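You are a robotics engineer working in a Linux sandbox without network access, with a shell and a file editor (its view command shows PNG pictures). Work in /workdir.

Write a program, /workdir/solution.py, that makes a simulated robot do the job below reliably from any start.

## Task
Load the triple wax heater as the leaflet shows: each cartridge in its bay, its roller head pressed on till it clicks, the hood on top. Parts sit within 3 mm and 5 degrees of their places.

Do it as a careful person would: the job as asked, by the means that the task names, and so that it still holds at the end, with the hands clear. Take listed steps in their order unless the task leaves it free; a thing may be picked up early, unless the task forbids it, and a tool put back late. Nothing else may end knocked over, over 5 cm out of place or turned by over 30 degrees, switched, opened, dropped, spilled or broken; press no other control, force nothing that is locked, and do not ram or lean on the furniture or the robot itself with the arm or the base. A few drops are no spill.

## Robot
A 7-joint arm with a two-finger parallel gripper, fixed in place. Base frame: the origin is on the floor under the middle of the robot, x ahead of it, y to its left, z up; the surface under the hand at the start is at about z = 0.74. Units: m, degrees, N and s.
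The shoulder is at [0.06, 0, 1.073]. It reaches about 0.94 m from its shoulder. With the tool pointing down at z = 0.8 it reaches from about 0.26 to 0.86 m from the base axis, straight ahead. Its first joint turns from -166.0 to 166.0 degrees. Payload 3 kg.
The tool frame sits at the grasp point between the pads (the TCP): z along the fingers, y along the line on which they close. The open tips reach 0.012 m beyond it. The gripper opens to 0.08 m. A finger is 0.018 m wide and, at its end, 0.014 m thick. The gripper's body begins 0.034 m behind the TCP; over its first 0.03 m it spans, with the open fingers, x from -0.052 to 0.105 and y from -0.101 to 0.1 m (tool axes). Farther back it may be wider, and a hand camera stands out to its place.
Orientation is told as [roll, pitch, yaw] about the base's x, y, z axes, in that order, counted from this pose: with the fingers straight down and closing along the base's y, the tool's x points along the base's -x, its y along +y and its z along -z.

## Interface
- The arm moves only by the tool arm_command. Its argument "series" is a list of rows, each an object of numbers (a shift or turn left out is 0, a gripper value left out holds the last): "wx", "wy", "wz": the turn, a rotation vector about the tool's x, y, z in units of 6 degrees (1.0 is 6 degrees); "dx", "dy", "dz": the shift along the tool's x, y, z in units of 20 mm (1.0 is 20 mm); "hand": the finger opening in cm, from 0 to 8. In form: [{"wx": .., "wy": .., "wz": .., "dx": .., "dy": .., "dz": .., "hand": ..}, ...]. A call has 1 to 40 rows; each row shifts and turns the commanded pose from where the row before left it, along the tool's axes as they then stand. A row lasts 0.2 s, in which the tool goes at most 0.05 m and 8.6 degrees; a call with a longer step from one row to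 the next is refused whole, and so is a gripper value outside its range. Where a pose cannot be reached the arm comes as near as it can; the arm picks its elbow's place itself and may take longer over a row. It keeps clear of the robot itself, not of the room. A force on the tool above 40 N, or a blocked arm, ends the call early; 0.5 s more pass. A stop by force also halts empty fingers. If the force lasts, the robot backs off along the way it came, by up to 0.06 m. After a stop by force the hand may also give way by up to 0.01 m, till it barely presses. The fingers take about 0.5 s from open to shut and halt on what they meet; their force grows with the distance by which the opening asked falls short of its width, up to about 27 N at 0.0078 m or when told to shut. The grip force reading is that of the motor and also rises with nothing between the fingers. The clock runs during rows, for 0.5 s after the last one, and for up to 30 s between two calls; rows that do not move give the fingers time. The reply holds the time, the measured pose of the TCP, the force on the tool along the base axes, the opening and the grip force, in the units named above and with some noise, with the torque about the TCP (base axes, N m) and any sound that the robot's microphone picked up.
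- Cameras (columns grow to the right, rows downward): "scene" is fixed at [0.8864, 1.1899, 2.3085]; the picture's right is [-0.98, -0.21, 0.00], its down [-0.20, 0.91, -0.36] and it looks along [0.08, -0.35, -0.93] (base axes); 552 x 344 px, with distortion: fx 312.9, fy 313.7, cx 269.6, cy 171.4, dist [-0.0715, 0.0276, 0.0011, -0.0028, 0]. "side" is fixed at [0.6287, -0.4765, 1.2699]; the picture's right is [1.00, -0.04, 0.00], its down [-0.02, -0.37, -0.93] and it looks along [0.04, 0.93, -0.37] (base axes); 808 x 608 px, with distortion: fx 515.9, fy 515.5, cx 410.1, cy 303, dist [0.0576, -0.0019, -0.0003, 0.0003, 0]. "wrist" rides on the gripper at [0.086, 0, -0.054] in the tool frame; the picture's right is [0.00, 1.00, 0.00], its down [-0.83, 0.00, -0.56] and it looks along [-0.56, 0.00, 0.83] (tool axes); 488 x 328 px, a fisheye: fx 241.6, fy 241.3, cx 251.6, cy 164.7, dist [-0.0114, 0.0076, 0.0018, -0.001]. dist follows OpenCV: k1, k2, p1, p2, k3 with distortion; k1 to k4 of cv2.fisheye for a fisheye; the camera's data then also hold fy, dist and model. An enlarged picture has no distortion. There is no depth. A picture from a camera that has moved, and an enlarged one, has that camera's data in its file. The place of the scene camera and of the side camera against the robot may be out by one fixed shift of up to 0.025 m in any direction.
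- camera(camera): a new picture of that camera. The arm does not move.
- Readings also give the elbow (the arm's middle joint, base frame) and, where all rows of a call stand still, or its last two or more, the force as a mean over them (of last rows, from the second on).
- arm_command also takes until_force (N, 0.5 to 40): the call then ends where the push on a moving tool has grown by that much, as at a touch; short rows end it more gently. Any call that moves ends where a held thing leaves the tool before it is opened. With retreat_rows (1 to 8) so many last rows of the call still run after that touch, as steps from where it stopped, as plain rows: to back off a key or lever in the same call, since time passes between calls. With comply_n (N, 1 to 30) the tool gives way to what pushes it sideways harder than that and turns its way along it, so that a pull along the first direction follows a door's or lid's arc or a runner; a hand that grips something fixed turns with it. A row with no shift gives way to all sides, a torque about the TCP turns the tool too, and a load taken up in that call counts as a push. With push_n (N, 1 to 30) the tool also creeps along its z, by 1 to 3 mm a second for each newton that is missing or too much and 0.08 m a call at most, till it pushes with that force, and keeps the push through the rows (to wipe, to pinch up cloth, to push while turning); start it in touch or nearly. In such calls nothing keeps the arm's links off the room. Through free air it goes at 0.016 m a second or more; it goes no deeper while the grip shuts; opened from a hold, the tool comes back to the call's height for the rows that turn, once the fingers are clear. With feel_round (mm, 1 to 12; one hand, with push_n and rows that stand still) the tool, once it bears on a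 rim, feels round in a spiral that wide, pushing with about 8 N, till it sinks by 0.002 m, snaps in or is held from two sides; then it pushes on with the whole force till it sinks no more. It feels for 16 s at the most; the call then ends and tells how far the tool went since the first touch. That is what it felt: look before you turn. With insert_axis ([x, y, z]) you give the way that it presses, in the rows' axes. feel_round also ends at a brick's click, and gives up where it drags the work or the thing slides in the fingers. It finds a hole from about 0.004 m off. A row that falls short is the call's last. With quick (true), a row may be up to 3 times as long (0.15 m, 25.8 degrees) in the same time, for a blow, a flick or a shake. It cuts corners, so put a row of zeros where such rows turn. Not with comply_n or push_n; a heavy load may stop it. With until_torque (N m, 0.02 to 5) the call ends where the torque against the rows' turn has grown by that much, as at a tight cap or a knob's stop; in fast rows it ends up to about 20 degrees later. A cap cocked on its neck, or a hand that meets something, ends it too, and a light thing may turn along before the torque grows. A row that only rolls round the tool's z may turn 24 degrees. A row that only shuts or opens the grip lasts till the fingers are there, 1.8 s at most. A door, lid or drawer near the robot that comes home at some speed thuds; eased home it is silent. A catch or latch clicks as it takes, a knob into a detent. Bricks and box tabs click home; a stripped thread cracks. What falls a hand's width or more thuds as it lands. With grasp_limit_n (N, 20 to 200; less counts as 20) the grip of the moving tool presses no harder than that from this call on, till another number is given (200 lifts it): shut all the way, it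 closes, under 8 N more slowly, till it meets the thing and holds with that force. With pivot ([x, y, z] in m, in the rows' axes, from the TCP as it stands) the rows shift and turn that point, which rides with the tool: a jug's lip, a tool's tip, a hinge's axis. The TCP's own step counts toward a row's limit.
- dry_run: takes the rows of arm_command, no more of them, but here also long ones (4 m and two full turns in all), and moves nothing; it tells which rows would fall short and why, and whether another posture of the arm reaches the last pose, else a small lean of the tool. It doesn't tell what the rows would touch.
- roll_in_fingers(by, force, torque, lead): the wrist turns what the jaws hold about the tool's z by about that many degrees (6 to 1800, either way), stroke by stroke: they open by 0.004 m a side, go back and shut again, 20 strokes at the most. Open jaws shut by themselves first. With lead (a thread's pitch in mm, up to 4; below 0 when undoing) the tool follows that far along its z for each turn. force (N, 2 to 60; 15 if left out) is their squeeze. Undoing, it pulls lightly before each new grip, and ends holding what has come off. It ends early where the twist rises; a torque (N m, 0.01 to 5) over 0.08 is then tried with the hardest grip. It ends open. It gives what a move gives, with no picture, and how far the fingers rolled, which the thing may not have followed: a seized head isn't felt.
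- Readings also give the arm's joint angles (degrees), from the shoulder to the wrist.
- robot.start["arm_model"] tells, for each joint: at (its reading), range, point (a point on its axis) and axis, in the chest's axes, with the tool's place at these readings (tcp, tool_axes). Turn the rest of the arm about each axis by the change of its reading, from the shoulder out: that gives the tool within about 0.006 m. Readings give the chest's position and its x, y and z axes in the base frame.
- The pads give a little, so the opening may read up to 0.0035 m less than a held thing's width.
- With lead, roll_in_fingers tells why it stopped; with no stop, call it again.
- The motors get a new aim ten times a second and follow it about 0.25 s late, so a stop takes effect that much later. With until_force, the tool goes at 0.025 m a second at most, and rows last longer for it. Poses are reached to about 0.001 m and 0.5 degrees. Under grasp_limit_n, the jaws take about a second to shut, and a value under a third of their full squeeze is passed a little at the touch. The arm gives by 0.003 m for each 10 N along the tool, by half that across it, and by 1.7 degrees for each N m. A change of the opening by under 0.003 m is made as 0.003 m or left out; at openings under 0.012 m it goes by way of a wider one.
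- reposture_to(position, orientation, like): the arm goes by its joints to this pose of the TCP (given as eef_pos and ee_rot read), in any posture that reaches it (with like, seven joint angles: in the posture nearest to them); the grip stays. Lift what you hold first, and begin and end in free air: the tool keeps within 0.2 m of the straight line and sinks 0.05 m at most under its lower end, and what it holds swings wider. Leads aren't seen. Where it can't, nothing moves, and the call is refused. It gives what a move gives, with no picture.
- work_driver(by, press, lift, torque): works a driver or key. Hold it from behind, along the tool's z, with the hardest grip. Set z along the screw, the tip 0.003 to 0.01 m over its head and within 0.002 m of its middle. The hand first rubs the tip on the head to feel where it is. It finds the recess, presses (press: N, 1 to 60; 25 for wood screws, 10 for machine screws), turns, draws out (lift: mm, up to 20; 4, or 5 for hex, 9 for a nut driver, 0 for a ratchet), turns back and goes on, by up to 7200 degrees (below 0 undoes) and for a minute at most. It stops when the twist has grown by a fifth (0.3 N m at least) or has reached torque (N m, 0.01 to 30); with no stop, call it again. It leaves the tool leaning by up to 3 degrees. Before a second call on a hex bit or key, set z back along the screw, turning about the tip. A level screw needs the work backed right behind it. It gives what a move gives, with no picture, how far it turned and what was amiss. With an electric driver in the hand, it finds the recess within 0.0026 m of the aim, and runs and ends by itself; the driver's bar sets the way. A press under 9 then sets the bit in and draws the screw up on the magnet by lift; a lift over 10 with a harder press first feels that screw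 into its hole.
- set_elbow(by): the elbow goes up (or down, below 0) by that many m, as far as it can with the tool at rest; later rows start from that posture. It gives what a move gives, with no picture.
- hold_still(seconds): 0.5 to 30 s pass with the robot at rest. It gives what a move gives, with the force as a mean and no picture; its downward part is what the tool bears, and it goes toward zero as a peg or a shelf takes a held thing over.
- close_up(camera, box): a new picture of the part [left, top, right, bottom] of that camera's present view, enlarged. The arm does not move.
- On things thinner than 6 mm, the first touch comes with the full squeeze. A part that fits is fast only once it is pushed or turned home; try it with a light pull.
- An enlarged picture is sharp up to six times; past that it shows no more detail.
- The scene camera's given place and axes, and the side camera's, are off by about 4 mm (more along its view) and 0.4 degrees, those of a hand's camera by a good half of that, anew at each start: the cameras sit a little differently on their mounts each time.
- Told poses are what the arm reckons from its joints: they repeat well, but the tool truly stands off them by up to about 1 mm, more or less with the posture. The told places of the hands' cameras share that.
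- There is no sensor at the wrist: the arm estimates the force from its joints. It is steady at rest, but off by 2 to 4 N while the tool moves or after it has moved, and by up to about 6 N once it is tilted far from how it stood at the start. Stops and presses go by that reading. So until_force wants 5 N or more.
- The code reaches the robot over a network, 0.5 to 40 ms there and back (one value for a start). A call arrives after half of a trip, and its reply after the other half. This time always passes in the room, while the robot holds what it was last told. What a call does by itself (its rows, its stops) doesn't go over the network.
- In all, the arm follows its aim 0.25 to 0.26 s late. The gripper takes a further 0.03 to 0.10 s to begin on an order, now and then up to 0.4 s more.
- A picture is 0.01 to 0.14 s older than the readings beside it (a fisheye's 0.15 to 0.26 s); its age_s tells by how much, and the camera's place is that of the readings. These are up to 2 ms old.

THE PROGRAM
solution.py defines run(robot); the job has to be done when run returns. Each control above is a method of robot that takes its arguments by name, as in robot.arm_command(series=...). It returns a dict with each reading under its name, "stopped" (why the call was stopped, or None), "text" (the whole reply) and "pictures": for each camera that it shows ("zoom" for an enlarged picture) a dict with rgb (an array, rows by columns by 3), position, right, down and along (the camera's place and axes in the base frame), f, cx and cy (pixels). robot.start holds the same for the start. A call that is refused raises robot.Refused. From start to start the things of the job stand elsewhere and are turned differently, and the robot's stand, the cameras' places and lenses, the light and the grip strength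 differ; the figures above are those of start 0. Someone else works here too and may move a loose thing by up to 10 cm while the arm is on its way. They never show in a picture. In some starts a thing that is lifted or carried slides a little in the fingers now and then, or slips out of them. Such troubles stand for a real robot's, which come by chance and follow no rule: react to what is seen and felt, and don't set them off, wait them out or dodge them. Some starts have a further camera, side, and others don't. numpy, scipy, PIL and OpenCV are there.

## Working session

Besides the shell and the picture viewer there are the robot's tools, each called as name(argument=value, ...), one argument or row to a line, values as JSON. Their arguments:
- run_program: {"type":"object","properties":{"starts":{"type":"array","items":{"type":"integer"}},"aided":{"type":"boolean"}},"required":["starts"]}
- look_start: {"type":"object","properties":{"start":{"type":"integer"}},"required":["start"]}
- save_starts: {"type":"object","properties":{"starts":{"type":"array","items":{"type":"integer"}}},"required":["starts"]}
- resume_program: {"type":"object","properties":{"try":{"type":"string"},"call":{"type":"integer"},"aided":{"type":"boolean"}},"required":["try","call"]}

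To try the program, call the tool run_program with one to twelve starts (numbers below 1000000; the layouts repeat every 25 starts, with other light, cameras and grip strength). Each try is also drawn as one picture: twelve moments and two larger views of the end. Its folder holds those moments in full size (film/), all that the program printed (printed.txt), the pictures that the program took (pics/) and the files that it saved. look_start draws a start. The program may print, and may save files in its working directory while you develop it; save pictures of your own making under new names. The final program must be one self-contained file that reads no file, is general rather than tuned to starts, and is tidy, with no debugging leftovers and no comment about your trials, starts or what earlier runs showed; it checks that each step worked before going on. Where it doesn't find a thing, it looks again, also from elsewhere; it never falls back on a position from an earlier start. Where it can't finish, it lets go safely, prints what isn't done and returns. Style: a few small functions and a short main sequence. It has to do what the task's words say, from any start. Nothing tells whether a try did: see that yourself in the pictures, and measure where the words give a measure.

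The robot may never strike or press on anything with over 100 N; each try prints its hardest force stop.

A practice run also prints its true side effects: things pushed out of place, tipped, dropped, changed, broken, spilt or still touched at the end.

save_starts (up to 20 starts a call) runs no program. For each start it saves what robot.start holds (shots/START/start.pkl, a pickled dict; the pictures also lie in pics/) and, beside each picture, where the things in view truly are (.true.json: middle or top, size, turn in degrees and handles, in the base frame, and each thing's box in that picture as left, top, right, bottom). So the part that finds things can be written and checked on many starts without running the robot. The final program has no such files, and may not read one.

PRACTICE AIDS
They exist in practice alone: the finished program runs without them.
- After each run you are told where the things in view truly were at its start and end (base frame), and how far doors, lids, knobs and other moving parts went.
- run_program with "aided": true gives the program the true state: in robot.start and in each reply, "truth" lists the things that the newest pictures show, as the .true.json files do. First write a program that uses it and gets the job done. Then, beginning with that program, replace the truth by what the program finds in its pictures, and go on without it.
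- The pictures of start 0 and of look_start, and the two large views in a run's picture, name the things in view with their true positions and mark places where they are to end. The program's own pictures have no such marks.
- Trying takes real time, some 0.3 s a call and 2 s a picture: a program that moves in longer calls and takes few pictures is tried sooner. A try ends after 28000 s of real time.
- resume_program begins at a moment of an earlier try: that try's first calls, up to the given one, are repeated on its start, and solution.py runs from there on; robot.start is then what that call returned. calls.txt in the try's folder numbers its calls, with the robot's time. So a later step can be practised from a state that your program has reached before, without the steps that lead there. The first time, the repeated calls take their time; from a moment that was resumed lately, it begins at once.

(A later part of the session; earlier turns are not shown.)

```bash
cd /workdir && cat src/a_geo.py
```

```text
"""Load the triple wax heater: cartridges into their bays, roller heads onto them, the hood on top.

Things are found by fitting their shapes to pictures of the wrist camera. A part that lies, or that
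cannot be taken where it is, is first stood up or set down on a free spot of the table.
Poses are 4 x 4 matrices in the base frame; lengths are in m, but shapes are given in mm.
"""
from contextlib import suppress
from dataclasses import dataclass, field
from functools import lru_cache

import cv2
import numpy as np
from scipy import ndimage
from scipy.spatial.transform import Rotation

TABLE_Z, BOARD = 0.74, 0.009
SHOULDER = np.array([0.06, 0.0, 0.0])
UP = np.array([0.0, 0.0, 1.0])
RANDOM = np.random.default_rng(0)

# ---------------------------------------------------------------- poses


def frame(rotation=np.eye(3), position=(0, 0, 0)):
    rotation, position = np.asarray(rotation, float), np.asarray(position, float)
    pose = np.zeros(np.broadcast_shapes(rotation.shape[:-2], position.shape[:-1]) + (4, 4))
    pose[..., :3, :3], pose[..., :3, 3], pose[..., 3, 3] = rotation, position, 1
    return pose


def rotation(vector):
    vector = np.asarray(vector, float)
    return Rotation.from_rotvec(vector.reshape(-1, 3)).as_matrix().reshape(vector.shape[:-1] + (3, 3))


def rotation_vector(matrix):
    return Rotation.from_matrix(matrix.reshape(-1, 3, 3)).as_rotvec().reshape(matrix.shape[:-1])


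def turn(axis, degrees):
    return frame(rotation(np.radians(degrees)[..., None] * np.eye(3)["xyz".index(axis)]))


def shift(x=0.0, y=0.0, z=0.0):
    return frame(position=np.stack(np.broadcast_arrays(x, y, z), -1))


def apply(pose, points):
    return points @ np.swapaxes(pose[..., :3, :3], -1, -2) + pose[..., None, :3, 3]


def nudged(pose, step):
    """The pose shifted by step[:3] and turned in place by step[3:], both in base axes."""
    return frame(rotation(step[..., 3:]) @ pose[..., :3, :3], pose[..., :3, 3] + step[..., :3])


def difference(goal, pose):
    """The step that nudges pose onto goal."""
    twist = rotation_vector(goal[..., :3, :3] @ np.swapaxes(pose[..., :3, :3], -1, -2))
    return np.concatenate([goal[..., :3, 3] - pose[..., :3, 3], twist], -1)


def norm(vectors):
    return np.sqrt(np.einsum("...i,...i", vectors, vectors))


def unit(vectors):
    return vectors / (norm(vectors)[..., None] + 1e-12)


def azimuth(points):
    return np.degrees(np.arctan2(points[..., 1], points[..., 0] - SHOULDER[0]))


def tilt(pose):
    return np.degrees(np.arccos(np.clip(pose[..., 2, 2], -1, 1)))


inverse = np.linalg.inv
HAND_DOWN = turn("y", 180)

# ---------------------------------------------------------------- shapes

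TABLE, WOOD, WHITE, HONEY, ROSE, ALOE, BLUE, PURPLE, TINT, DARK, UNSEEN = range(11)


class Piece:
    """A convex solid between two rings of points, swollen by a radius. Prints are not solid; unseen solids only block."""

    def __init__(self, ring_a, ring_b, colour, radius=0.0, smooth=False, solid=True, place=np.eye(4)):
        local = np.vstack([ring_a, ring_b]) / 1000
        self.moved = lambda pose: Piece(ring_a, ring_b, colour, radius, smooth, solid, pose @ place)
        self.colour, self.radius, self.solid = colour, radius / 1000, solid
        self.box = place @ shift(*(local.max(0) + local.min(0)) / 2), np.ptp(local, axis=0) / 2 + self.radius
        self.corners = apply(place, local)
        a, b = np.split(self.corners, 2)
        here, ahead = np.arange(len(a)), np.roll(np.arange(len(a)), -1)
        caps = [np.cross(ring[1] - ring[0], ring[2] - ring[0]) for ring in (a, b)]
        normals, on_face = unit(np.vstack([np.cross(a[ahead] - a, b - a), *caps])), np.vstack([a, a[0], b[0]])
        self.normals = normals * np.sign(((on_face - self.corners.mean(0)) * normals).sum(1))[:, None]
        self.offsets = (self.normals * on_face).sum(1) + self.radius
        start, end = np.vstack([a, b, a]), np.vstack([a[ahead], b[ahead], b])
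        faces = np.c_[np.tile(here, 3), np.r_[here * 0 + len(a), here * 0 + len(a) + 1, np.roll(here, 1)]]
        sharp = np.r_[np.ones(2 * len(a), bool), np.full(len(a), not smooth)] & (radius == 0)
        counts = np.clip(np.round(47 * np.sqrt(norm(end - start)) - 1), 0, 0 if solid and colour == UNSEEN else 16).astype(int)
        edge = np.repeat(np.arange(len(counts)), counts)
        along = np.concatenate([(np.arange(count) + 1) / (count + 1) for count in counts])
        self.points = start[edge] + (end - start)[edge] * along[:, None]
        self.tangents, self.faces, self.sharp = unit(end - start)[edge], faces[edge], sharp[edge]

    def entry(self, eye, rays):
        """How far each ray from the eye runs before it enters the piece."""
        slope = self.normals @ rays.T
        cross = (self.offsets - self.normals @ eye)[:, None] / np.where(slope == 0, 1e-12, slope)
        first, last = np.where(slope < 0, cross, 0).max(0), np.where(slope >= 0, cross, np.inf).min(0)
        return np.where((first < last) & (first > 0.005), first, np.inf)

    def outline(self, eye):
        """Points and directions of the edges that can show from the eye."""
        front = (self.normals @ eye > self.offsets)[self.faces]
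        shown = (front[:, 0] != front[:, 1]) | (front.all(1) & self.sharp)
        points, tangents = self.points[shown], self.tangents[shown]
        outward = unit(np.cross(tangents, points - eye))
        outward *= np.sign((outward * self.normals[self.faces[shown]].sum(1)).sum(1))[:, None]
        return points + outward * self.radius, tangents


def oblong(length, width, z, x=0, y=0):
    return np.array([[x + a * length / 2, y + b * width / 2, z] for a, b in ((1, 1), (-1, 1), (-1, -1), (1, -1))])


def block(length, width, low, high, colour, radius=0.0, x=0, y=0, **more):
    length, width = length - 2 * radius, width - 2 * radius
    return Piece(oblong(length, width, low + radius, x, y), oblong(length, width, high - radius, x, y),
                 colour, radius, **more)


def pillar(length, width, corner, low, high, colour, radius=0.0, **more):
    """An upright block with round corners; a cylinder where the corners meet."""
    angles = np.radians(np.arange(16) * 22.5 + 11.25)
    ring = np.repeat(oblong(length - 2 * corner, width - 2 * corner, 0), 4, 0)
    ring += (corner - radius) * 1.01 * np.c_[np.cos(angles), np.sin(angles), 0 * angles]
    return Piece(ring + UP * (low + radius), ring + UP * (high - radius), colour, radius, smooth=True, **more)


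def printed(length, width, low, high, colour, x=0, y=0):
    return block(length, width, low, high, colour, x=x, y=y, solid=False)


class Shape:
    """Pieces round an origin at the bottom middle, with x along the length.

    rests: the attitudes in which it can lie (none: flat on the table). swing: how far it may face away from the robot.
    """

    def __init__(self, pieces, colours=(), rests=(), swing=180):
        self.pieces, self.colours, self.rests, self.swing = pieces, colours, np.array(rests), swing
        solids = [piece for piece in pieces if piece.solid]
        self.boxes = np.array([piece.box[0] for piece in solids]), np.array([piece.box[1] for piece in solids])
        self.corners = np.vstack([piece.corners for piece in solids])
        self.swell = np.concatenate([np.full(len(piece.corners), piece.radius) for piece in solids])
        self.middle = (self.corners.max(0) + self.corners.min(0)) / 2
        self.radius = (norm(self.corners - self.middle) + self.swell).max()
        self.flat = len(rests) == 0

    def lowest(self, pose):
        return (apply(pose, self.corners)[..., 2] - self.swell).min(-1)

    def centre(self, pose):
        return pose[..., :3, :3] @ self.middle + pose[..., :3, 3]

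    def cast(self, pose, eye, rays):
        """Distance to the first surface on each ray, and that surface's colour."""
        depth, colour = np.full(len(rays), np.inf), np.full(len(rays), UNSEEN)
        offset = self.centre(pose) - eye
        near = np.flatnonzero((rays @ offset) ** 2 > offset @ offset - (self.radius + 0.005) ** 2)
        eye, rays = (eye - pose[:3, 3]) @ pose[:3, :3], rays[near] @ pose[:3, :3]
        for piece in self.pieces:
            entry = piece.entry(eye, rays)
            closer = entry < depth[near]
            depth[near[closer]], colour[near[closer]] = entry[closer], piece.colour
        return depth, colour


def cartridge_shape(colour):
    pieces = [block(56, 25, 0, 98, colour, 3), block(46, 17, 93, 108, colour, 1.5)]
    pieces += [printed(44, 0.2, 73, 93, WHITE, y=side * 12.5) for side in (-1, 1)]
    return Shape(pieces, [colour], [turn("x", 0), turn("x", 90), turn("y", 90), turn("x", 75), turn("x", 105)])


def head_shape(colour, width):
    pieces = [block(54, 24, 0, 16, colour, 1.5), Piece(oblong(52, 22, 16), oblong(width + 6, 15, 27), colour),
              pillar(11, 11, 5.5, -width / 2, width / 2, WHITE, place=shift(z=0.0295) @ turn("y", 90)),
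              printed(46.6, 17.6, -0.1, 0.1, colour)]
    pieces += [block(3, 12, 25, 34, colour, 1, x=side * (width / 2 + 1.5)) for side in (-1, 1)]
    return Shape(pieces, [colour], [turn("x", 0), turn("x", 90), turn("x", 110), turn("x", 130), turn("y", 90)])


def heater_shape():
    pieces = [pillar(239, 80, 16, 1.5, 80, WHITE, 7), block(208, 42, 77, 85, ROSE, 1.5),
              printed(208, 42, 80.1, 80.3, ROSE), printed(200, 0.2, 10, 66, ROSE, y=-40)]
    for x, colour in zip(BAY_X, (HONEY, ROSE, ALOE)):
        pieces += [printed(56.8, 25.8, 84.9, 85.1, UNSEEN, x), printed(57, 0.2, 31, 62, WHITE, x, -40.1),
                   printed(48, 0.2, 50, 59, colour, x, -40.2)]
    return Shape(pieces, [ROSE, WHITE])


def hood_shape():
    pieces = [block(216, 49.5, 1, 78, TINT, 1), pillar(14, 14, 7, 78, 84, ROSE), pillar(20, 20, 10, 83, 96, ROSE, 1.2)]
    return Shape(pieces, [ROSE, TINT], [turn("x", 0), turn("x", 0), turn("x", 90)])


def leaflet_shape():
    leaning, foot = shift(y=-0.0965) @ turn("x", -27), np.array([[0, 4, 5], [0, 4, 190], [0, 172, 88]])
    return Shape([block(420, 3, 0, 297, WHITE, y=1.5, place=leaning),
                  Piece(foot - [200, 0, 0], foot + [200, 0, 0], WHITE, place=leaning)], [WHITE], swing=50)


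def board_shape(width, ribs=()):
    pieces = [pillar(250, width, 9, 0, 9, WOOD)] + [block(40, 4, 9, 25, UNSEEN, x=x, y=y) for x in ribs for y in (-16, 16)]
    return Shape(pieces, [WOOD])


@lru_cache(None)
def hand_shape(opening_mm):
    """Fingers (the first six pieces), palm, camera and wrist, in the tool frame."""
    pieces = [block(length, thick, low, high, UNSEEN, y=side * (opening_mm + thick) / 2) for side in (-1, 1)
              for length, thick, low, high in ((18, 14.6, -6, 12.2), (20, 21, -20, -6), (22, 27, -35, -20))]
    pieces += [block(40, 200, -60, -34, UNSEEN), block(60, 204, -103, -60, UNSEEN),
               block(32, 34, -81, -45, UNSEEN, x=-36), block(60, 24, -80, -62, UNSEEN, x=55),
               block(25, 25, -12.5, 12.5, UNSEEN, place=shift(0.0925, 0, -0.0655) @ turn("y", -34.3)),
               block(92, 140, -150, -103, UNSEEN, y=-25)]
    return Shape(pieces)


# ---------------------------------------------------------------- things and how they are held

BAY_X = (-66, 0, 66)


@dataclass(eq=False)
class Grip:
    """Poses of the hand in a part's frame that close on one width (mm), and what speaks against each."""
    width: float
    grasps: np.ndarray
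    costs: np.ndarray


def grip(width, axes, points, backs, cost=0.0):
    """All grasps round the closing axes (the y of these turns) at the points (mm), first ones and deep ones cheapest."""
    axes, points = np.reshape(axes, (-1, 4, 4)), np.array(points) / 1000
    point, axis, lean, back = (index.ravel() for index in np.meshgrid(
        range(len(points)), range(len(axes)), np.arange(-180, 180, 3), backs))
    grasps = frame(position=points[point]) @ axes[axis] @ HAND_DOWN @ turn("y", lean) @ shift(z=-back / 1000)
    return Grip(width, grasps, cost + 0.2 * point + (back / max(backs)) ** 2)


@dataclass(eq=False)
class Thing:
    name: str
    shape: Shape
    pose: np.ndarray = None
    views: list = field(default_factory=list)
    quality: tuple = (0, 0)

    @property
    def centre(self):
        return self.shape.centre(self.pose)


@dataclass(eq=False)
class Part(Thing):
    """A thing to install. It is pushed down by depth (m) into its seat on the heater, with force (N) at the most.

    stands: attitudes in which it may be let go on the table, each with its cost. mishaps: poses of the hand that failed.
    """
    seat: np.ndarray = None
    depth: float = 0.0
    force: float = 0.0
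    grips: tuple = ()
    stands: tuple = ()
    moved: bool = False
    mishaps: list = field(default_factory=list)


ACROSS, ENDWISE = turn("z", [0, 180]), turn("z", [90, 270])
UPRIGHT, LYING = 4, 18


def cartridge_part(name, colour, bay_x):
    points = [(0, 0, z) for z in (89, 80, 65, 50)]
    grips = grip(25, ACROSS, points + [(x, 0, 80) for x in (-14, 14)], (0, 6)), grip(56, ENDWISE, points, (0, 3, 6, 9), 0.5)
    stands = [(np.eye(4), UPRIGHT)] + [(turn(axis, angle), LYING) for axis in "xy" for angle in (-90, 90)]
    return Part(f"{name} cartridge", cartridge_shape(colour), seat=shift(bay_x / 1000, 0, 0.015), depth=0.07, force=30,
                grips=grips, stands=stands)


def head_part(name, colour, width, bay_x):
    grips = (grip(24, ACROSS, [(0, 0, 14.5), (-14, 0, 13), (14, 0, 13)], (0, 2, 4)),
             grip(54, ENDWISE, [(0, 0, 10), (0, 0, 14)], (3, 5, 7, 9, 11), 1),
             grip(35, turn("x", 90) @ ACROSS, [(0, 0, 17.5)], (2, 4, 6), 3))
    stands = [(turn("x", angle), UPRIGHT + (angle / 10) ** 2) for angle in range(-27, 28, 3)]
    stands += [(turn("x", angle), LYING) for angle in (-100, 100)]
    return Part(f"{name} head", head_shape(colour, width), seat=shift(bay_x / 1000, 0, 0.113), depth=0.01, force=30,
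                grips=grips, stands=stands)


def hood_part():
    grips = [grip(20, turn("z", np.arange(0, 360, 15)), [(0, 0, 93)], (0, 2, 4))]
    return Part("hood", hood_shape(), seat=shift(z=0.078), depth=0.006, force=7, grips=grips, stands=[(np.eye(4), UPRIGHT)])
```

```bash
cd /workdir && cat src/b_see.py
```

```text
# ---------------------------------------------------------------- pictures

PAD_OUTLINE = np.array([[8.5, 39, 10.3], [8.5, 49.6, 10.3], [8.5, 49.6, -3.7], [8.5, 39, -14]])
TABLE_HUE = np.array([0.85, 1.0, 0.87])
SHADES = {
    TABLE: [(99, 121, 103), (122, 148, 130), (133, 160, 140), (160, 192, 170), (169, 196, 175)],
    WOOD: [(75, 54, 23), (129, 116, 78), (162, 154, 113), (195, 187, 141), (255, 254, 206)],
    WHITE: [(117, 117, 120), (214, 214, 215), (234, 235, 235), (254, 255, 253)],
    HONEY: [(169, 126, 12), (194, 153, 34), (236, 184, 87), (241, 213, 128)],
    ROSE: [(132, 77, 74), (183, 116, 124), (233, 163, 180), (245, 195, 211), (255, 220, 238)],
    ALOE: [(58, 114, 44), (96, 159, 83), (139, 195, 134), (180, 195, 149)],
    BLUE: [(16, 64, 113), (63, 128, 204), (105, 156, 215)],
    PURPLE: [(40, 9, 74), (96, 68, 148), (172, 142, 194)],
    TINT: [(131, 121, 114), (142, 143, 125), (163, 110, 90), (190, 135, 118), (202, 187, 176)],
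    DARK: [(20, 20, 20), (40, 38, 36)],
}


def colour_features(rgb):
    red, green, blue = np.moveaxis(np.asarray(rgb, np.float32), -1, 0)
    bright = np.maximum(np.maximum(red, green), blue) + 30
    return np.stack([(red - (green + blue) / 2) / bright, 0.866 * (green - blue) / bright, 0.12 * np.log(bright)], -1)


def classify(rgb):
    """The colour whose shade is nearest, for each pixel."""
    shades = colour_features([shade for group in SHADES.values() for shade in group])
    names = np.array([colour for colour, group in SHADES.items() for _ in group], np.uint8)
    return names[(colour_features(rgb) @ shades.T - (shades ** 2).sum(1) / 2).argmax(-1)]


def evidence_table():
    """How much seeing one colour (column) speaks for a surface of another (row)."""
    table = np.zeros((UNSEEN + 1, UNSEEN + 1), np.float32)
    table[:UNSEEN, [TABLE, WOOD]] = -1
    table[range(DARK), range(DARK)] = 1
    table[WHITE, TINT] = table[TINT, WHITE] = table[TINT, ROSE] = 0.4
    table[TINT, WOOD], table[HONEY, WOOD] = -0.5, 0.2
    return table


EVIDENCE = evidence_table()


def table_pixels(rgb):
    red, green, blue = np.moveaxis(cv2.GaussianBlur(rgb, (0, 0), 1.5) + 4.0, -1, 0)
    return (green > 1.06 * red) & (green > 1.02 * blue) & (green < 250)


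def straightened(picture):
    """A fisheye picture as a pinhole picture: pixels, which of them hold something, and their centre."""
    lens = np.array([[picture["f"], 0, picture["cx"]], [0, picture["fy"], picture["cy"]], [0, 0, 1]])
    pinhole = np.array([[picture["f"], 0, 380], [0, picture["f"], 230], [0, 0, 1]])
    u, v = cv2.fisheye.initUndistortRectifyMap(lens, np.array(picture["dist"]), np.eye(3), pinhole, (760, 460), cv2.CV_32F)
    height, width = picture["rgb"].shape[:2]
    filled = (u > 1) & (v > 1) & (u < width - 2) & (v < height - 2)
    return cv2.remap(picture["rgb"], u, v, cv2.INTER_CUBIC), filled, pinhole[:2, 2]


def camera_pose(picture):
    axes = np.c_[picture["right"], picture["down"], picture["along"]]
    return frame(Rotation.from_matrix(axes).as_matrix(), picture["position"])


def nearest_edge(image, pixels, along, reach):
    """Whether there is an edge across from each pixel within its reach, and where."""
    across, steps = along[:, ::-1] * [-1, 1], np.linspace(-1, 1, 25)
    line = pixels[:, None] + across[:, None] * (reach[:, None] * steps)[..., None]
    gap = (across * np.maximum(reach / 12, 0.7)[:, None])[:, None]

    def sample(spots):
        return sum(cv2.remap(image, np.float32(spots + side * along[:, None]), None, cv2.INTER_LINEAR,
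                             borderMode=cv2.BORDER_REPLICATE) for side in (-1, 1)) / 2

    step = norm(np.atleast_3d(sample(line + gap) - sample(line - gap)))
    peaks = (step[:, 1:-1] >= step[:, 2:]) & (step[:, 1:-1] > step[:, :-2]) & (step[:, 1:-1] > 2)
    score = peaks * np.minimum(step[:, 1:-1], 14) * np.exp(-steps[1:-1] ** 2)
    rows, best = np.arange(len(step)), score.argmax(1) + 1
    before, peak, after = step[rows, best - 1], step[rows, best], step[rows, best + 1]
    offset = steps[best] + (before - after) / np.minimum(before - 2 * peak + after, -1e-6) / 24
    return score.max(1) > 0, pixels + across * (offset * reach)[:, None]


class View:
    """A picture of the wrist camera, with each pixel's colour named and the hand as it then stood."""

    def __init__(self, picture, hand, scene):
        self.told, self.hand, self.scene, self.f = camera_pose(picture), hand, scene, picture["f"]
        rgb, filled, self.centre = picture["rgb"], True, np.array([picture["cx"], picture["cy"]])
        self.wide = picture.get("model") == "fisheye"
        if self.wide:
            rgb, filled, self.centre = straightened(picture)
        self.size, self.stride = np.array(rgb.shape[1::-1]), 2 if self.wide else 3
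        rgb = cv2.GaussianBlur(rgb.astype(np.float32), (0, 0), 0.6 if self.wide else 1.0)
        self.lab = cv2.cvtColor(rgb / 255, cv2.COLOR_RGB2Lab) * np.float32([1, 1.5, 1.5])
        self.colours = np.where(filled, classify((rgb * scene.balance).clip(0, 255)), UNSEEN).astype(np.uint8)
        self.table = cv2.GaussianBlur(cv2.medianBlur(np.uint8(self.colours == TABLE), 3) * np.float32(20), (0, 0), 1)
        v, u = np.mgrid[:self.size[1]:self.stride, :self.size[0]:self.stride]
        self.grid, self.grid_shape = unit(np.dstack([u - self.centre[0], v - self.centre[1], u * 0 + self.f])), u.shape
        self.seen, self.casts = self.colours[v, u].ravel(), {}

    @property
    def pose(self):
        return self.told @ self.scene.mount

    def project(self, points):
        """Pixels of points, their distances, and whether they fall in the picture."""
        pose = self.pose
        local = (points - pose[:3, 3]) @ pose[:3, :3]
        pixels = local[..., :2] * (self.f / np.maximum(local[..., 2:], 1e-3)) + self.centre
        inside = (pixels > 1) & (pixels < self.size - 4)
        return pixels, norm(local), inside[..., 0] & inside[..., 1]

    def cast(self, thing, pose):
        return thing.shape.cast(pose, self.pose[:3, 3], self.grid.reshape(-1, 3) @ self.pose[:3, :3].T)

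    def backdrop(self, without=None):
        """Depth and colour that the hand and the known things, bar one, give to each cell of the grid."""
        depth, colour = np.full(len(self.seen), np.inf), np.full(len(self.seen), TABLE)
        for thing in [self.hand] + self.scene.known(without):
            if thing not in self.casts or self.casts[thing][0] is not thing.pose:
                self.casts[thing] = (thing.pose, *self.cast(thing, thing.pose))
            _, its_depth, its_colour = self.casts[thing]
            depth, colour = np.minimum(depth, its_depth), np.where(its_depth < depth, its_colour, colour)
        return depth, colour

    def votes(self, thing, colour):
        """For each cell: how much it speaks for (+) or against (-) that colour, and how far the sight is free."""
        depth, expected = self.backdrop(thing)
        opaque = np.isfinite(depth) & (expected != TINT) & (expected != UNSEEN)
        votes = np.where(opaque & (self.seen == expected) & (expected != colour), -0.7, EVIDENCE[colour, self.seen])
        lookalike = np.isfinite(depth) & (EVIDENCE[colour, expected] > 0.3) | (expected == UNSEEN)
        lookalike = ndimage.binary_dilation(lookalike.reshape(self.grid_shape), iterations=1 + self.wide)
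        return np.where(lookalike.ravel(), votes.clip(None, 0), votes), depth

    def voter(self, thing, colour):
        """A function that gives this view's votes on points in space."""
        votes, depth = self.votes(thing, colour)

        def at(points):
            pixels, distance, inside = self.project(points)
            cells = (pixels / self.stride + 0.5).astype(int)
            cells = np.where(inside, cells[..., 1] * self.grid_shape[1] + cells[..., 0], 0)
            return votes[cells] * (inside & (distance < depth[cells] + 0.003))
        return at

    def spill(self, thing, spot):
        """A function that gives the share of the thing's colour round a spot which poses leave uncovered."""
        shape, (centre, distance, _) = thing.shape, self.project(spot)
        own = ndimage.binary_opening((self.votes(thing, shape.colours[-1])[0] > 0.9).reshape(self.grid_shape))
        open_table = ndimage.binary_opening((self.seen == TABLE).reshape(self.grid_shape))
        own &= ndimage.binary_dilation(open_table, iterations=2) if shape.flat else ~ndimage.binary_erosion(own, iterations=2)
        pixels, scale = np.argwhere(own)[:, ::-1] * self.stride, self.f / distance
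        pixels = RANDOM.permutation(pixels[norm(pixels - centre) < 1.4 * shape.radius * scale])[:60]
        directions = turn("z", np.arange(0, 360, 22.5))[:, 0, :2].T

        def share(poses):
            corners = self.project(apply(poses, shape.corners))[0].swapaxes(0, 1)
            outline = (corners @ directions).max(0).T + shape.swell.max() * scale
            beyond = (np.float32(pixels @ directions).T[:, None] - np.float32(outline)[..., None]).max(0) / scale
            return (beyond / (0.003 + shape.radius / 20)).clip(0, 1).sum(1) / (len(pixels) + 5)
        return share

    def edges(self, thing, pose, reach):
        """Visible edge points of a thing, and the planes through the eye in which the picture has edges near them."""
        eye = self.pose[:3, 3]
        local_eye = (eye - pose[:3, 3]) @ pose[:3, :3]
        outlines = [piece.outline(local_eye) for piece in thing.shape.pieces]
        owner = np.repeat(np.arange(len(outlines)), [len(points) for points, _ in outlines])
        local, tangents = (np.vstack(part) for part in zip(*outlines))
        points = apply(pose, local)
        pixels, distance, shown = self.project(points)
        rays = unit(points - eye)
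        for other, its_pose in [(thing, pose)] + [(t, t.pose) for t in [self.hand] + self.scene.known(thing)]:
            offset = other.shape.centre(its_pose) - eye
            in_line = (rays @ offset) ** 2 > offset @ offset - other.shape.radius ** 2
            if (in_line & shown & (distance > norm(offset) - other.shape.radius)).any():
                its_eye, its_rays = (eye - its_pose[:3, 3]) @ its_pose[:3, :3], rays @ its_pose[:3, :3]
                for index, piece in enumerate(other.shape.pieces):
                    if piece.solid and piece.colour != TINT:
                        shown &= (piece.entry(its_eye, its_rays) > distance - 0.001) | ((owner == index) & (other is thing))
        shown[shown] = self.colours[pixels[shown, 1].astype(int), pixels[shown, 0].astype(int)] != UNSEEN
        if not shown.any():
            return np.zeros((0, 3)), np.zeros((0, 3)), np.zeros(0, bool)
        return self.paired(points[shown], tangents[shown] @ pose[:3, :3].T, reach, self.lab if reach < 0.01 else self.table)

    def pad_edges(self, reach):
        """The like for the black pads of the wide open fingers."""
        sides = [apply(self.hand.pose, PAD_OUTLINE * [1, side, 1] / 1000) for side in (-1, 1)]
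        lines = [np.linspace(a, b, 9) for corners in sides for a, b in zip(corners, corners[1:])]
        points, tangents = np.vstack([line[2:-2] for line in lines]), np.vstack([np.diff(line, axis=0)[3:] for line in lines])
        return self.paired(points, unit(tangents), reach, self.lab[..., 0].clip(None, 50))

    def paired(self, points, tangents, reach, image):
        pixels, distance, _ = self.project(points)
        along = unit(self.project(points + 1e-4 * tangents)[0] - pixels)
        found, hits = nearest_edge(image, pixels, along, np.maximum(reach * self.f / distance, 2))
        planes = np.cross(np.c_[hits - self.centre, np.full(len(hits), self.f)], np.c_[along, np.zeros(len(hits))])
        return points, unit(planes) @ self.pose[:3, :3].T, found


# ---------------------------------------------------------------- fitting shapes to pictures

FREE = np.array([0.02, 0.02, 0.02, 0.5, 0.5, 0.5])
ON_TABLE = np.array([0.02, 0.02, 0.0002, 0.001, 0.001, 0.5])
ROUGHLY = np.array([0.005, 0.005, 0.005, 0.03, 0.03, 0.03])
RESTING = np.array([0.005, 0.005, 0.0001, 0.001, 0.001, 0.05])
IN_FINGERS = np.array([0.005, 0.001, 0.005, 0.02, 0.1, 0.005])
IN_SEAT = np.array([0.00005, 0.00005, 0.004, 0.0003, 0.0003, 0.0003])
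MOUNT_ERROR = np.array([0.0025, 0.0025, 0.004, 0.005, 0.005, 0.005])


def edge_terms(edges, view, reach, pose, moved=np.eye(4)):
    """Weighted distances of points (once moved) from their edges, and their slopes by their thing's pose and the camera's."""
    points, planes, found = edges
    eye, axes = view.pose[:3, 3], view.pose[:3, :3]
    weight = found / np.sqrt(1 + (3 * (planes * (points - eye)).sum(1) / reach) ** 2) / 0.001
    points = apply(moved, points)
    by_pose = np.c_[planes, np.cross(points - pose[:3, 3], planes)]
    by_camera = -np.c_[planes @ axes, np.cross(points - eye, planes) @ axes]
    return (planes * (points - eye)).sum(1) * weight, by_pose * weight[:, None], by_camera * weight[:, None]


def tether(pose, pivot, spread):
    """The stiffness that ties a pose to where it is, by a spread along and round the axes of the pivot's frame."""
    lever = np.cross(np.eye(3), pivot[:3, 3] - pose[:3, 3]).T
    return np.kron(np.eye(2), pivot[:3, :3].T) @ np.block([[np.eye(3), lever], [0 * lever, np.eye(3)]]) / spread[:, None]


def refine(thing, pose, views, reaches, stiffness=None):
    """The pose whose edges fit the views best, held near the given one by a stiffness. Reaches are in mm."""
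    anchor = levelled(pose) if thing.shape.flat and stiffness is None else pose
    if stiffness is None:
        stiffness = np.diag(1 / (ON_TABLE if thing.shape.flat else FREE))
    for reach in np.array(reaches) / 1000:
        terms = [edge_terms(view.edges(thing, pose, reach), view, reach, pose) for view in views]
        errors = np.concatenate([term[0] for term in terms] + [stiffness @ difference(pose, anchor)])
        slopes = np.vstack([term[1] for term in terms] + [stiffness])
        pose = nudged(pose, -np.linalg.lstsq(slopes, errors, rcond=None)[0])
    return pose


def levelled(pose):
    """The pose stood flat on the table."""
    return shift(*pose[:2, 3], TABLE_Z) @ turn("z", np.degrees(np.arctan2(pose[1, 0], pose[0, 0])))


def match(thing, pose, views):
    """How well a pose explains the views, by colour and by edges (1 is perfect)."""
    agreed = counted = 0
    fits = [np.zeros(0)]
    for view in views:
        depth, expected = view.backdrop(thing)
        its_depth, its_colour = view.cast(thing, pose)
        hit = (its_depth < depth) & (its_colour != UNSEEN) & (view.seen != UNSEEN)
        around = ndimage.binary_dilation(hit.reshape(view.grid_shape), iterations=4).ravel() & ~np.isfinite(its_depth)
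        spilt = around & (view.seen == thing.shape.colours[-1]) & (expected != view.seen) & (expected != UNSEEN)
        area = (view.stride * norm(thing.shape.centre(pose) - view.pose[:3, 3]) / view.f) ** 2
        votes = np.where(view.seen == thing.shape.colours[-1], 1, EVIDENCE[its_colour, view.seen])
        agreed, counted = agreed + votes[hit].sum() * area, counted + (hit.sum() + spilt.sum()) * area
        points, planes, found = view.edges(thing, pose, 0.002)
        error = (planes * (points - view.pose[:3, 3])).sum(1)
        fits.append(found * np.exp(-(error / (0.002 if view.wide else 0.001)) ** 2))
    fits = np.concatenate(fits)
    return agreed / (counted + 0.3 * thing.shape.radius ** 2), fits.sum() / (len(fits) + 5)


def calibrate(scene, things, wide_views=()):
    """Fit the wrist camera's place on its mount together with the poses of things seen from several sides.

    With whole pictures it is also held to the finger pads that they show; without, it may still be far out."""
    for reach in (0.003, 0.003, 0.002, 0.0015):
        spreads = np.concatenate([MOUNT_ERROR] + [ON_TABLE if thing.shape.flat else FREE for thing in things])
        errors = [difference(scene.mount, np.eye(4))]
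        errors += [difference(thing.pose, levelled(thing.pose)) * thing.shape.flat for thing in things]
        errors, slopes = [np.concatenate(errors) / spreads], [np.diag(1 / spreads)]
        for view in wide_views:
            error, _, by_camera = edge_terms(view.pad_edges(reach), view, reach, view.hand.pose)
            errors.append(8 * error)
            slopes.append(8 * np.pad(by_camera, ((0, 0), (0, len(spreads) - 6))))
        for index, thing in enumerate(things, 1):
            for view in thing.views:
                seen_at = best_in_view(thing, view) if reach > 0.002 and not wide_views else thing.pose
                edges, moved = view.edges(thing, seen_at, reach), thing.pose @ inverse(seen_at)
                error, by_pose, by_camera = edge_terms(edges, view, reach, thing.pose, moved)
                errors.append(error)
                slopes.append(np.zeros((len(error), len(spreads))))
                slopes[-1][:, :6], slopes[-1][:, 6 * index:6 * index + 6] = by_camera, by_pose
        steps = -np.linalg.lstsq(np.vstack(slopes), np.concatenate(errors), rcond=None)[0].reshape(-1, 6)
        scene.mount = nudged(scene.mount, steps[0])
        for thing, step in zip(things, steps[1:]):
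            thing.pose = nudged(thing.pose, step)


def best_in_view(thing, view, scatter=0.006):
    """The best fit to one view alone, sought from several sides of the known pose."""
    poses = [refine(thing, shift(*step * scatter) @ thing.pose, [view], (6, 4, 3, 2, 1.5), np.diag(1 / ROUGHLY))
             for step in np.array([[0, 0, 0], [1, 0, 0], [-1, 0, 0], [0, 1, 0], [0, -1, 0]])]
    return max(poses, key=lambda pose: sum(match(thing, pose, [view])))


@lru_cache(None)
def probes(shape, colour):
    """Points just inside the pieces of one colour, and points just outside the shape's pieces of that colour."""
    pieces = [piece for piece in shape.pieces if piece.solid and piece.colour == colour]
    corners = np.vstack([piece.corners for piece in pieces])
    margin = np.clip(0.1 * np.ptp(corners, axis=0).max(), 0.006, 0.015)
    points = RANDOM.uniform(corners.min(0) - 2 * margin, corners.max(0) + 2 * margin, (30000, 3))
    outside = np.min([(points @ piece.normals.T - piece.offsets).max(1) for piece in pieces], 0)
    return points[(outside < 0) & (outside > -margin / 2)][:150], points[(outside > margin / 4) & (outside < margin)][:150]


def hull(thing, colour, views):
    """A function that is positive at points where all views allow that colour."""
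    voters = [view.voter(thing, colour) for view in views]

    def at(points):
        votes = np.array([voter(points) for voter in voters])
        return (votes.mean(0) + votes.min(0).clip(None, 0)).clip(-1, 1) * (points[..., 2] > TABLE_Z - 0.002)
    return at


def likely_spots(thing, views, count=3):
    """The middles of the largest patches of a thing's first colour above the table."""
    shape, cell = thing.shape, 0.008
    inside = probes(shape, shape.colours[0])[0]
    heights = np.percentile(inside[:, 2], [20, 50, 80]) if shape.flat else np.arange(0.008, 0.14, 0.012)
    axes = [np.arange(-0.3, 1.1, cell), np.arange(-0.8, 1.1, cell), TABLE_Z + heights]
    points = np.stack(np.meshgrid(*axes, indexing="ij"), -1)
    over_table = views[0].scene.inset(points[:, :, 0]) > 0
    filled = np.zeros(points.shape[:3])
    filled[over_table] = hull(thing, shape.colours[0], views)(points[over_table]).clip(0) ** 2
    size = inside.std(0).mean() / cell
    filled, spots = ndimage.gaussian_filter(filled, [size, size, 1], mode="constant"), []
    while len(spots) < count and filled.max() > 0:
        spots.append(points[np.unravel_index(filled.argmax(), filled.shape)])
        filled[norm(points - spots[-1]) < 3 * size * cell + 0.02] = 0
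    return spots


def distinct(shape, poses, count):
    """The first few of the poses that are not alike."""
    kept, left = [], np.ones(len(poses), bool)
    while left.any() and len(kept) < count:
        pose = poses[left.argmax()]
        kept.append(pose)
        left &= ((norm(shape.centre(poses) - shape.centre(pose)) > shape.radius / 4)
                 | (poses[:, :3, 2] @ pose[:3, 2] < 0.94) | (abs(poses[:, :3, 0] @ pose[:3, 0]) < 0.96)
                 | (shape.flat & (poses[:, :3, 0] @ pose[:3, 0] < 0)))
    return np.array(kept)


def propose(thing, views, spot, count):
    """Distinct poses near a spot that fit the thing's colours best: a random search, narrowed by steps."""
    shape = thing.shape
    hulls = [(hull(thing, colour, views), *probes(shape, colour)) for colour in shape.colours]
    spills = [view.spill(thing, spot) for view in views if thing is not view.scene.heater]

    def best(poses, number, skip):
        poses = shift(z=TABLE_Z - (poses[:, 2, 3] if shape.flat else shape.lowest(poses).clip(None, TABLE_Z))) @ poses
        score = sum(at(apply(poses, inner[::skip])).mean(1) - 0.5 * at(apply(poses, outer[::skip])).clip(0).mean(1)
                    for at, inner, outer in hulls) - 4 * sum(spill(poses) for spill in spills) / len(views)
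        return distinct(shape, poses[np.argsort(-score)], number)

    poses = turn("z", azimuth(spot) - 90 + RANDOM.uniform(-shape.swing, shape.swing, 2500))
    if not shape.flat:
        poses = poses @ RANDOM.choice(shape.rests, len(poses))
    inside = hulls[0][1]
    scatter = RANDOM.normal(0, inside.std(0).mean() / (2 if shape.flat else 3), (len(poses), 3))
    poses[:, :3, 3] = spot + scatter - poses[:, :3, :3] @ inside.mean(0)
    poses = best(poses, 3 * count + 10, 4)
    mobility = np.array([1, 1, 0, 0, 0, 1] if shape.flat else [1] * 6) * np.repeat([min(shape.radius / 10, 0.012), 0.1], 3)
    for scale, number in zip((1, 0.8, 0.6, 0.45, 0.3, 0.2), np.geomspace(2 * count + 6, count, 6)):
        steps = RANDOM.normal(0, scale, (len(poses), 24, 6)) * mobility
        steps[:, 0] = 0
        poses = nudged((poses @ shift(*inside.mean(0)))[:, None], steps) @ shift(*-inside.mean(0))
        poses = best(poses.reshape(-1, 4, 4), round(number), 2)
    return poses


def fitted(thing, pose, views, stiffness=None):
    """The refined pose and its match."""
    reaches = (40, 30, 20, 12, 5, 3) if thing in views[0].scene.fixtures else (8, 5, 4, 3, 2, 1.5)
    pose = refine(thing, pose, views, reaches, stiffness)
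    return pose, match(thing, pose, views)


def merit(fit):
    """Among poses that lie close together, edges tell more than colours."""
    return 0.5 * fit[1][0] + fit[1][1]


def improved(thing, pose, views, jolts, stiffness=None):
    """The fit from a pose, or a clearly better one from a jolted pose; jolts are tried until the edges match well."""
    size = thing.shape.radius
    loose = tether(pose, frame(position=thing.shape.centre(pose)), (0.003 + size / 25) / np.repeat([1, 0.7 * size], 3))
    best = first = fitted(thing, pose, views, stiffness)
    for count in range(jolts):
        if best[1][1] < 0.88:
            jolt = np.linalg.solve(loose if stiffness is None else stiffness, RANDOM.normal(size=6))
            other = fitted(thing, nudged(pose if count % 2 else best[0], jolt), views, stiffness)
            best = other if merit(other) > max(merit(best), merit(first) + 0.03) else best
    return best


def find(thing, views, spots, effort, jolts=0):
    """The pose near the spots that matches the views best, and its match. Stops early at a fine match."""
    best = None, (-1, 0)
    for pose in (pose for spot in spots for pose in propose(thing, views, spot, effort)):
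        best = max(best, fitted(thing, pose, views), key=lambda result: sum(result[1]))
        if sum(best[1]) > (1.35 if views[0].wide else 1.6):
            break
    return best if best[0] is None else improved(thing, best[0], views, jolts)


def label_side(heater):
    """From -1 to 1: how clearly the views show the heater's label where its pose has it, not on the other side."""
    votes = []
    for view in heater.views:
        (depth, colour), (_, turned) = (view.cast(heater, heater.pose @ turn("z", angle)) for angle in (0, 180))
        telling = ((colour == WHITE) != (turned == WHITE)) & (depth < view.backdrop(heater)[0])
        votes.append(np.where((view.seen == WHITE) == (colour == WHITE), 1, -1)[telling])
    votes = np.concatenate(votes)
    return votes.sum() / (len(votes) + 50)


class Scene:
    """What is known of the table and the things on it."""

    def __init__(self):
        self.heater, self.hood = Thing("heater", heater_shape()), hood_part()
        self.cartridges = list(map(cartridge_part, ("honey", "rose", "aloe"), (HONEY, ROSE, ALOE), BAY_X))
        self.heads = list(map(head_part, ("wide", "narrow", "medium"), (WHITE, PURPLE, BLUE), (46, 14, 28), BAY_X))
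        self.fixtures = [Thing("leaflet", leaflet_shape()), Thing("roller board", board_shape(160)),
                         Thing("cartridge board", board_shape(80, (-86, 0, 86)))]
        self.things = [self.heater, *self.fixtures, *self.cartridges, self.hood, *self.heads[::-1]]
        self.mount, self.balance, self.outline, self.calibrated, self.in_doubt = np.eye(4), None, None, False, True

    def known(self, without=None):
        return [thing for thing in self.things if thing.pose is not None and thing is not without]

    def mount_on_heater(self, part):
        """From now on the part counts as a piece of the heater."""
        pieces = self.heater.shape.pieces + [piece.moved(part.seat) for piece in part.shape.pieces]
        self.heater.shape = Shape(pieces, self.heater.shape.colours)
        self.things.remove(part)

    def set_balance(self, rgb):
        shade = np.median(rgb[table_pixels(rgb)], 0)
        self.balance = TABLE_HUE / shade / (TABLE_HUE / shade).min()

    def map_table(self, views):
        """The table's outline: the convex hull of the largest patch that all views show in its colour."""
        points = np.stack(np.meshgrid(np.arange(-0.4, 1.2, 0.01), np.arange(-0.9, 1.2, 0.01), [TABLE_Z]), -1)[:, :, 0]
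        votes = np.array([view.voter(None, TABLE)(points) for view in views])
        patches, _ = ndimage.label(ndimage.binary_opening((votes.max(0) > 0) & (votes.min(0) >= 0), iterations=2))
        largest = points[patches == np.bincount(patches.ravel())[1:].argmax() + 1]
        self.outline = cv2.convexHull(largest[:, :2].astype(np.float32))[:, 0]

    def inset(self, points):
        """How far inside the table's outline points lie."""
        sides = unit(np.roll(self.outline, -1, 0) - self.outline)
        inward = sides[:, ::-1] * [-1, 1]
        return (points[..., :2] @ inward.T - (self.outline * inward).sum(1)).min(-1)
```

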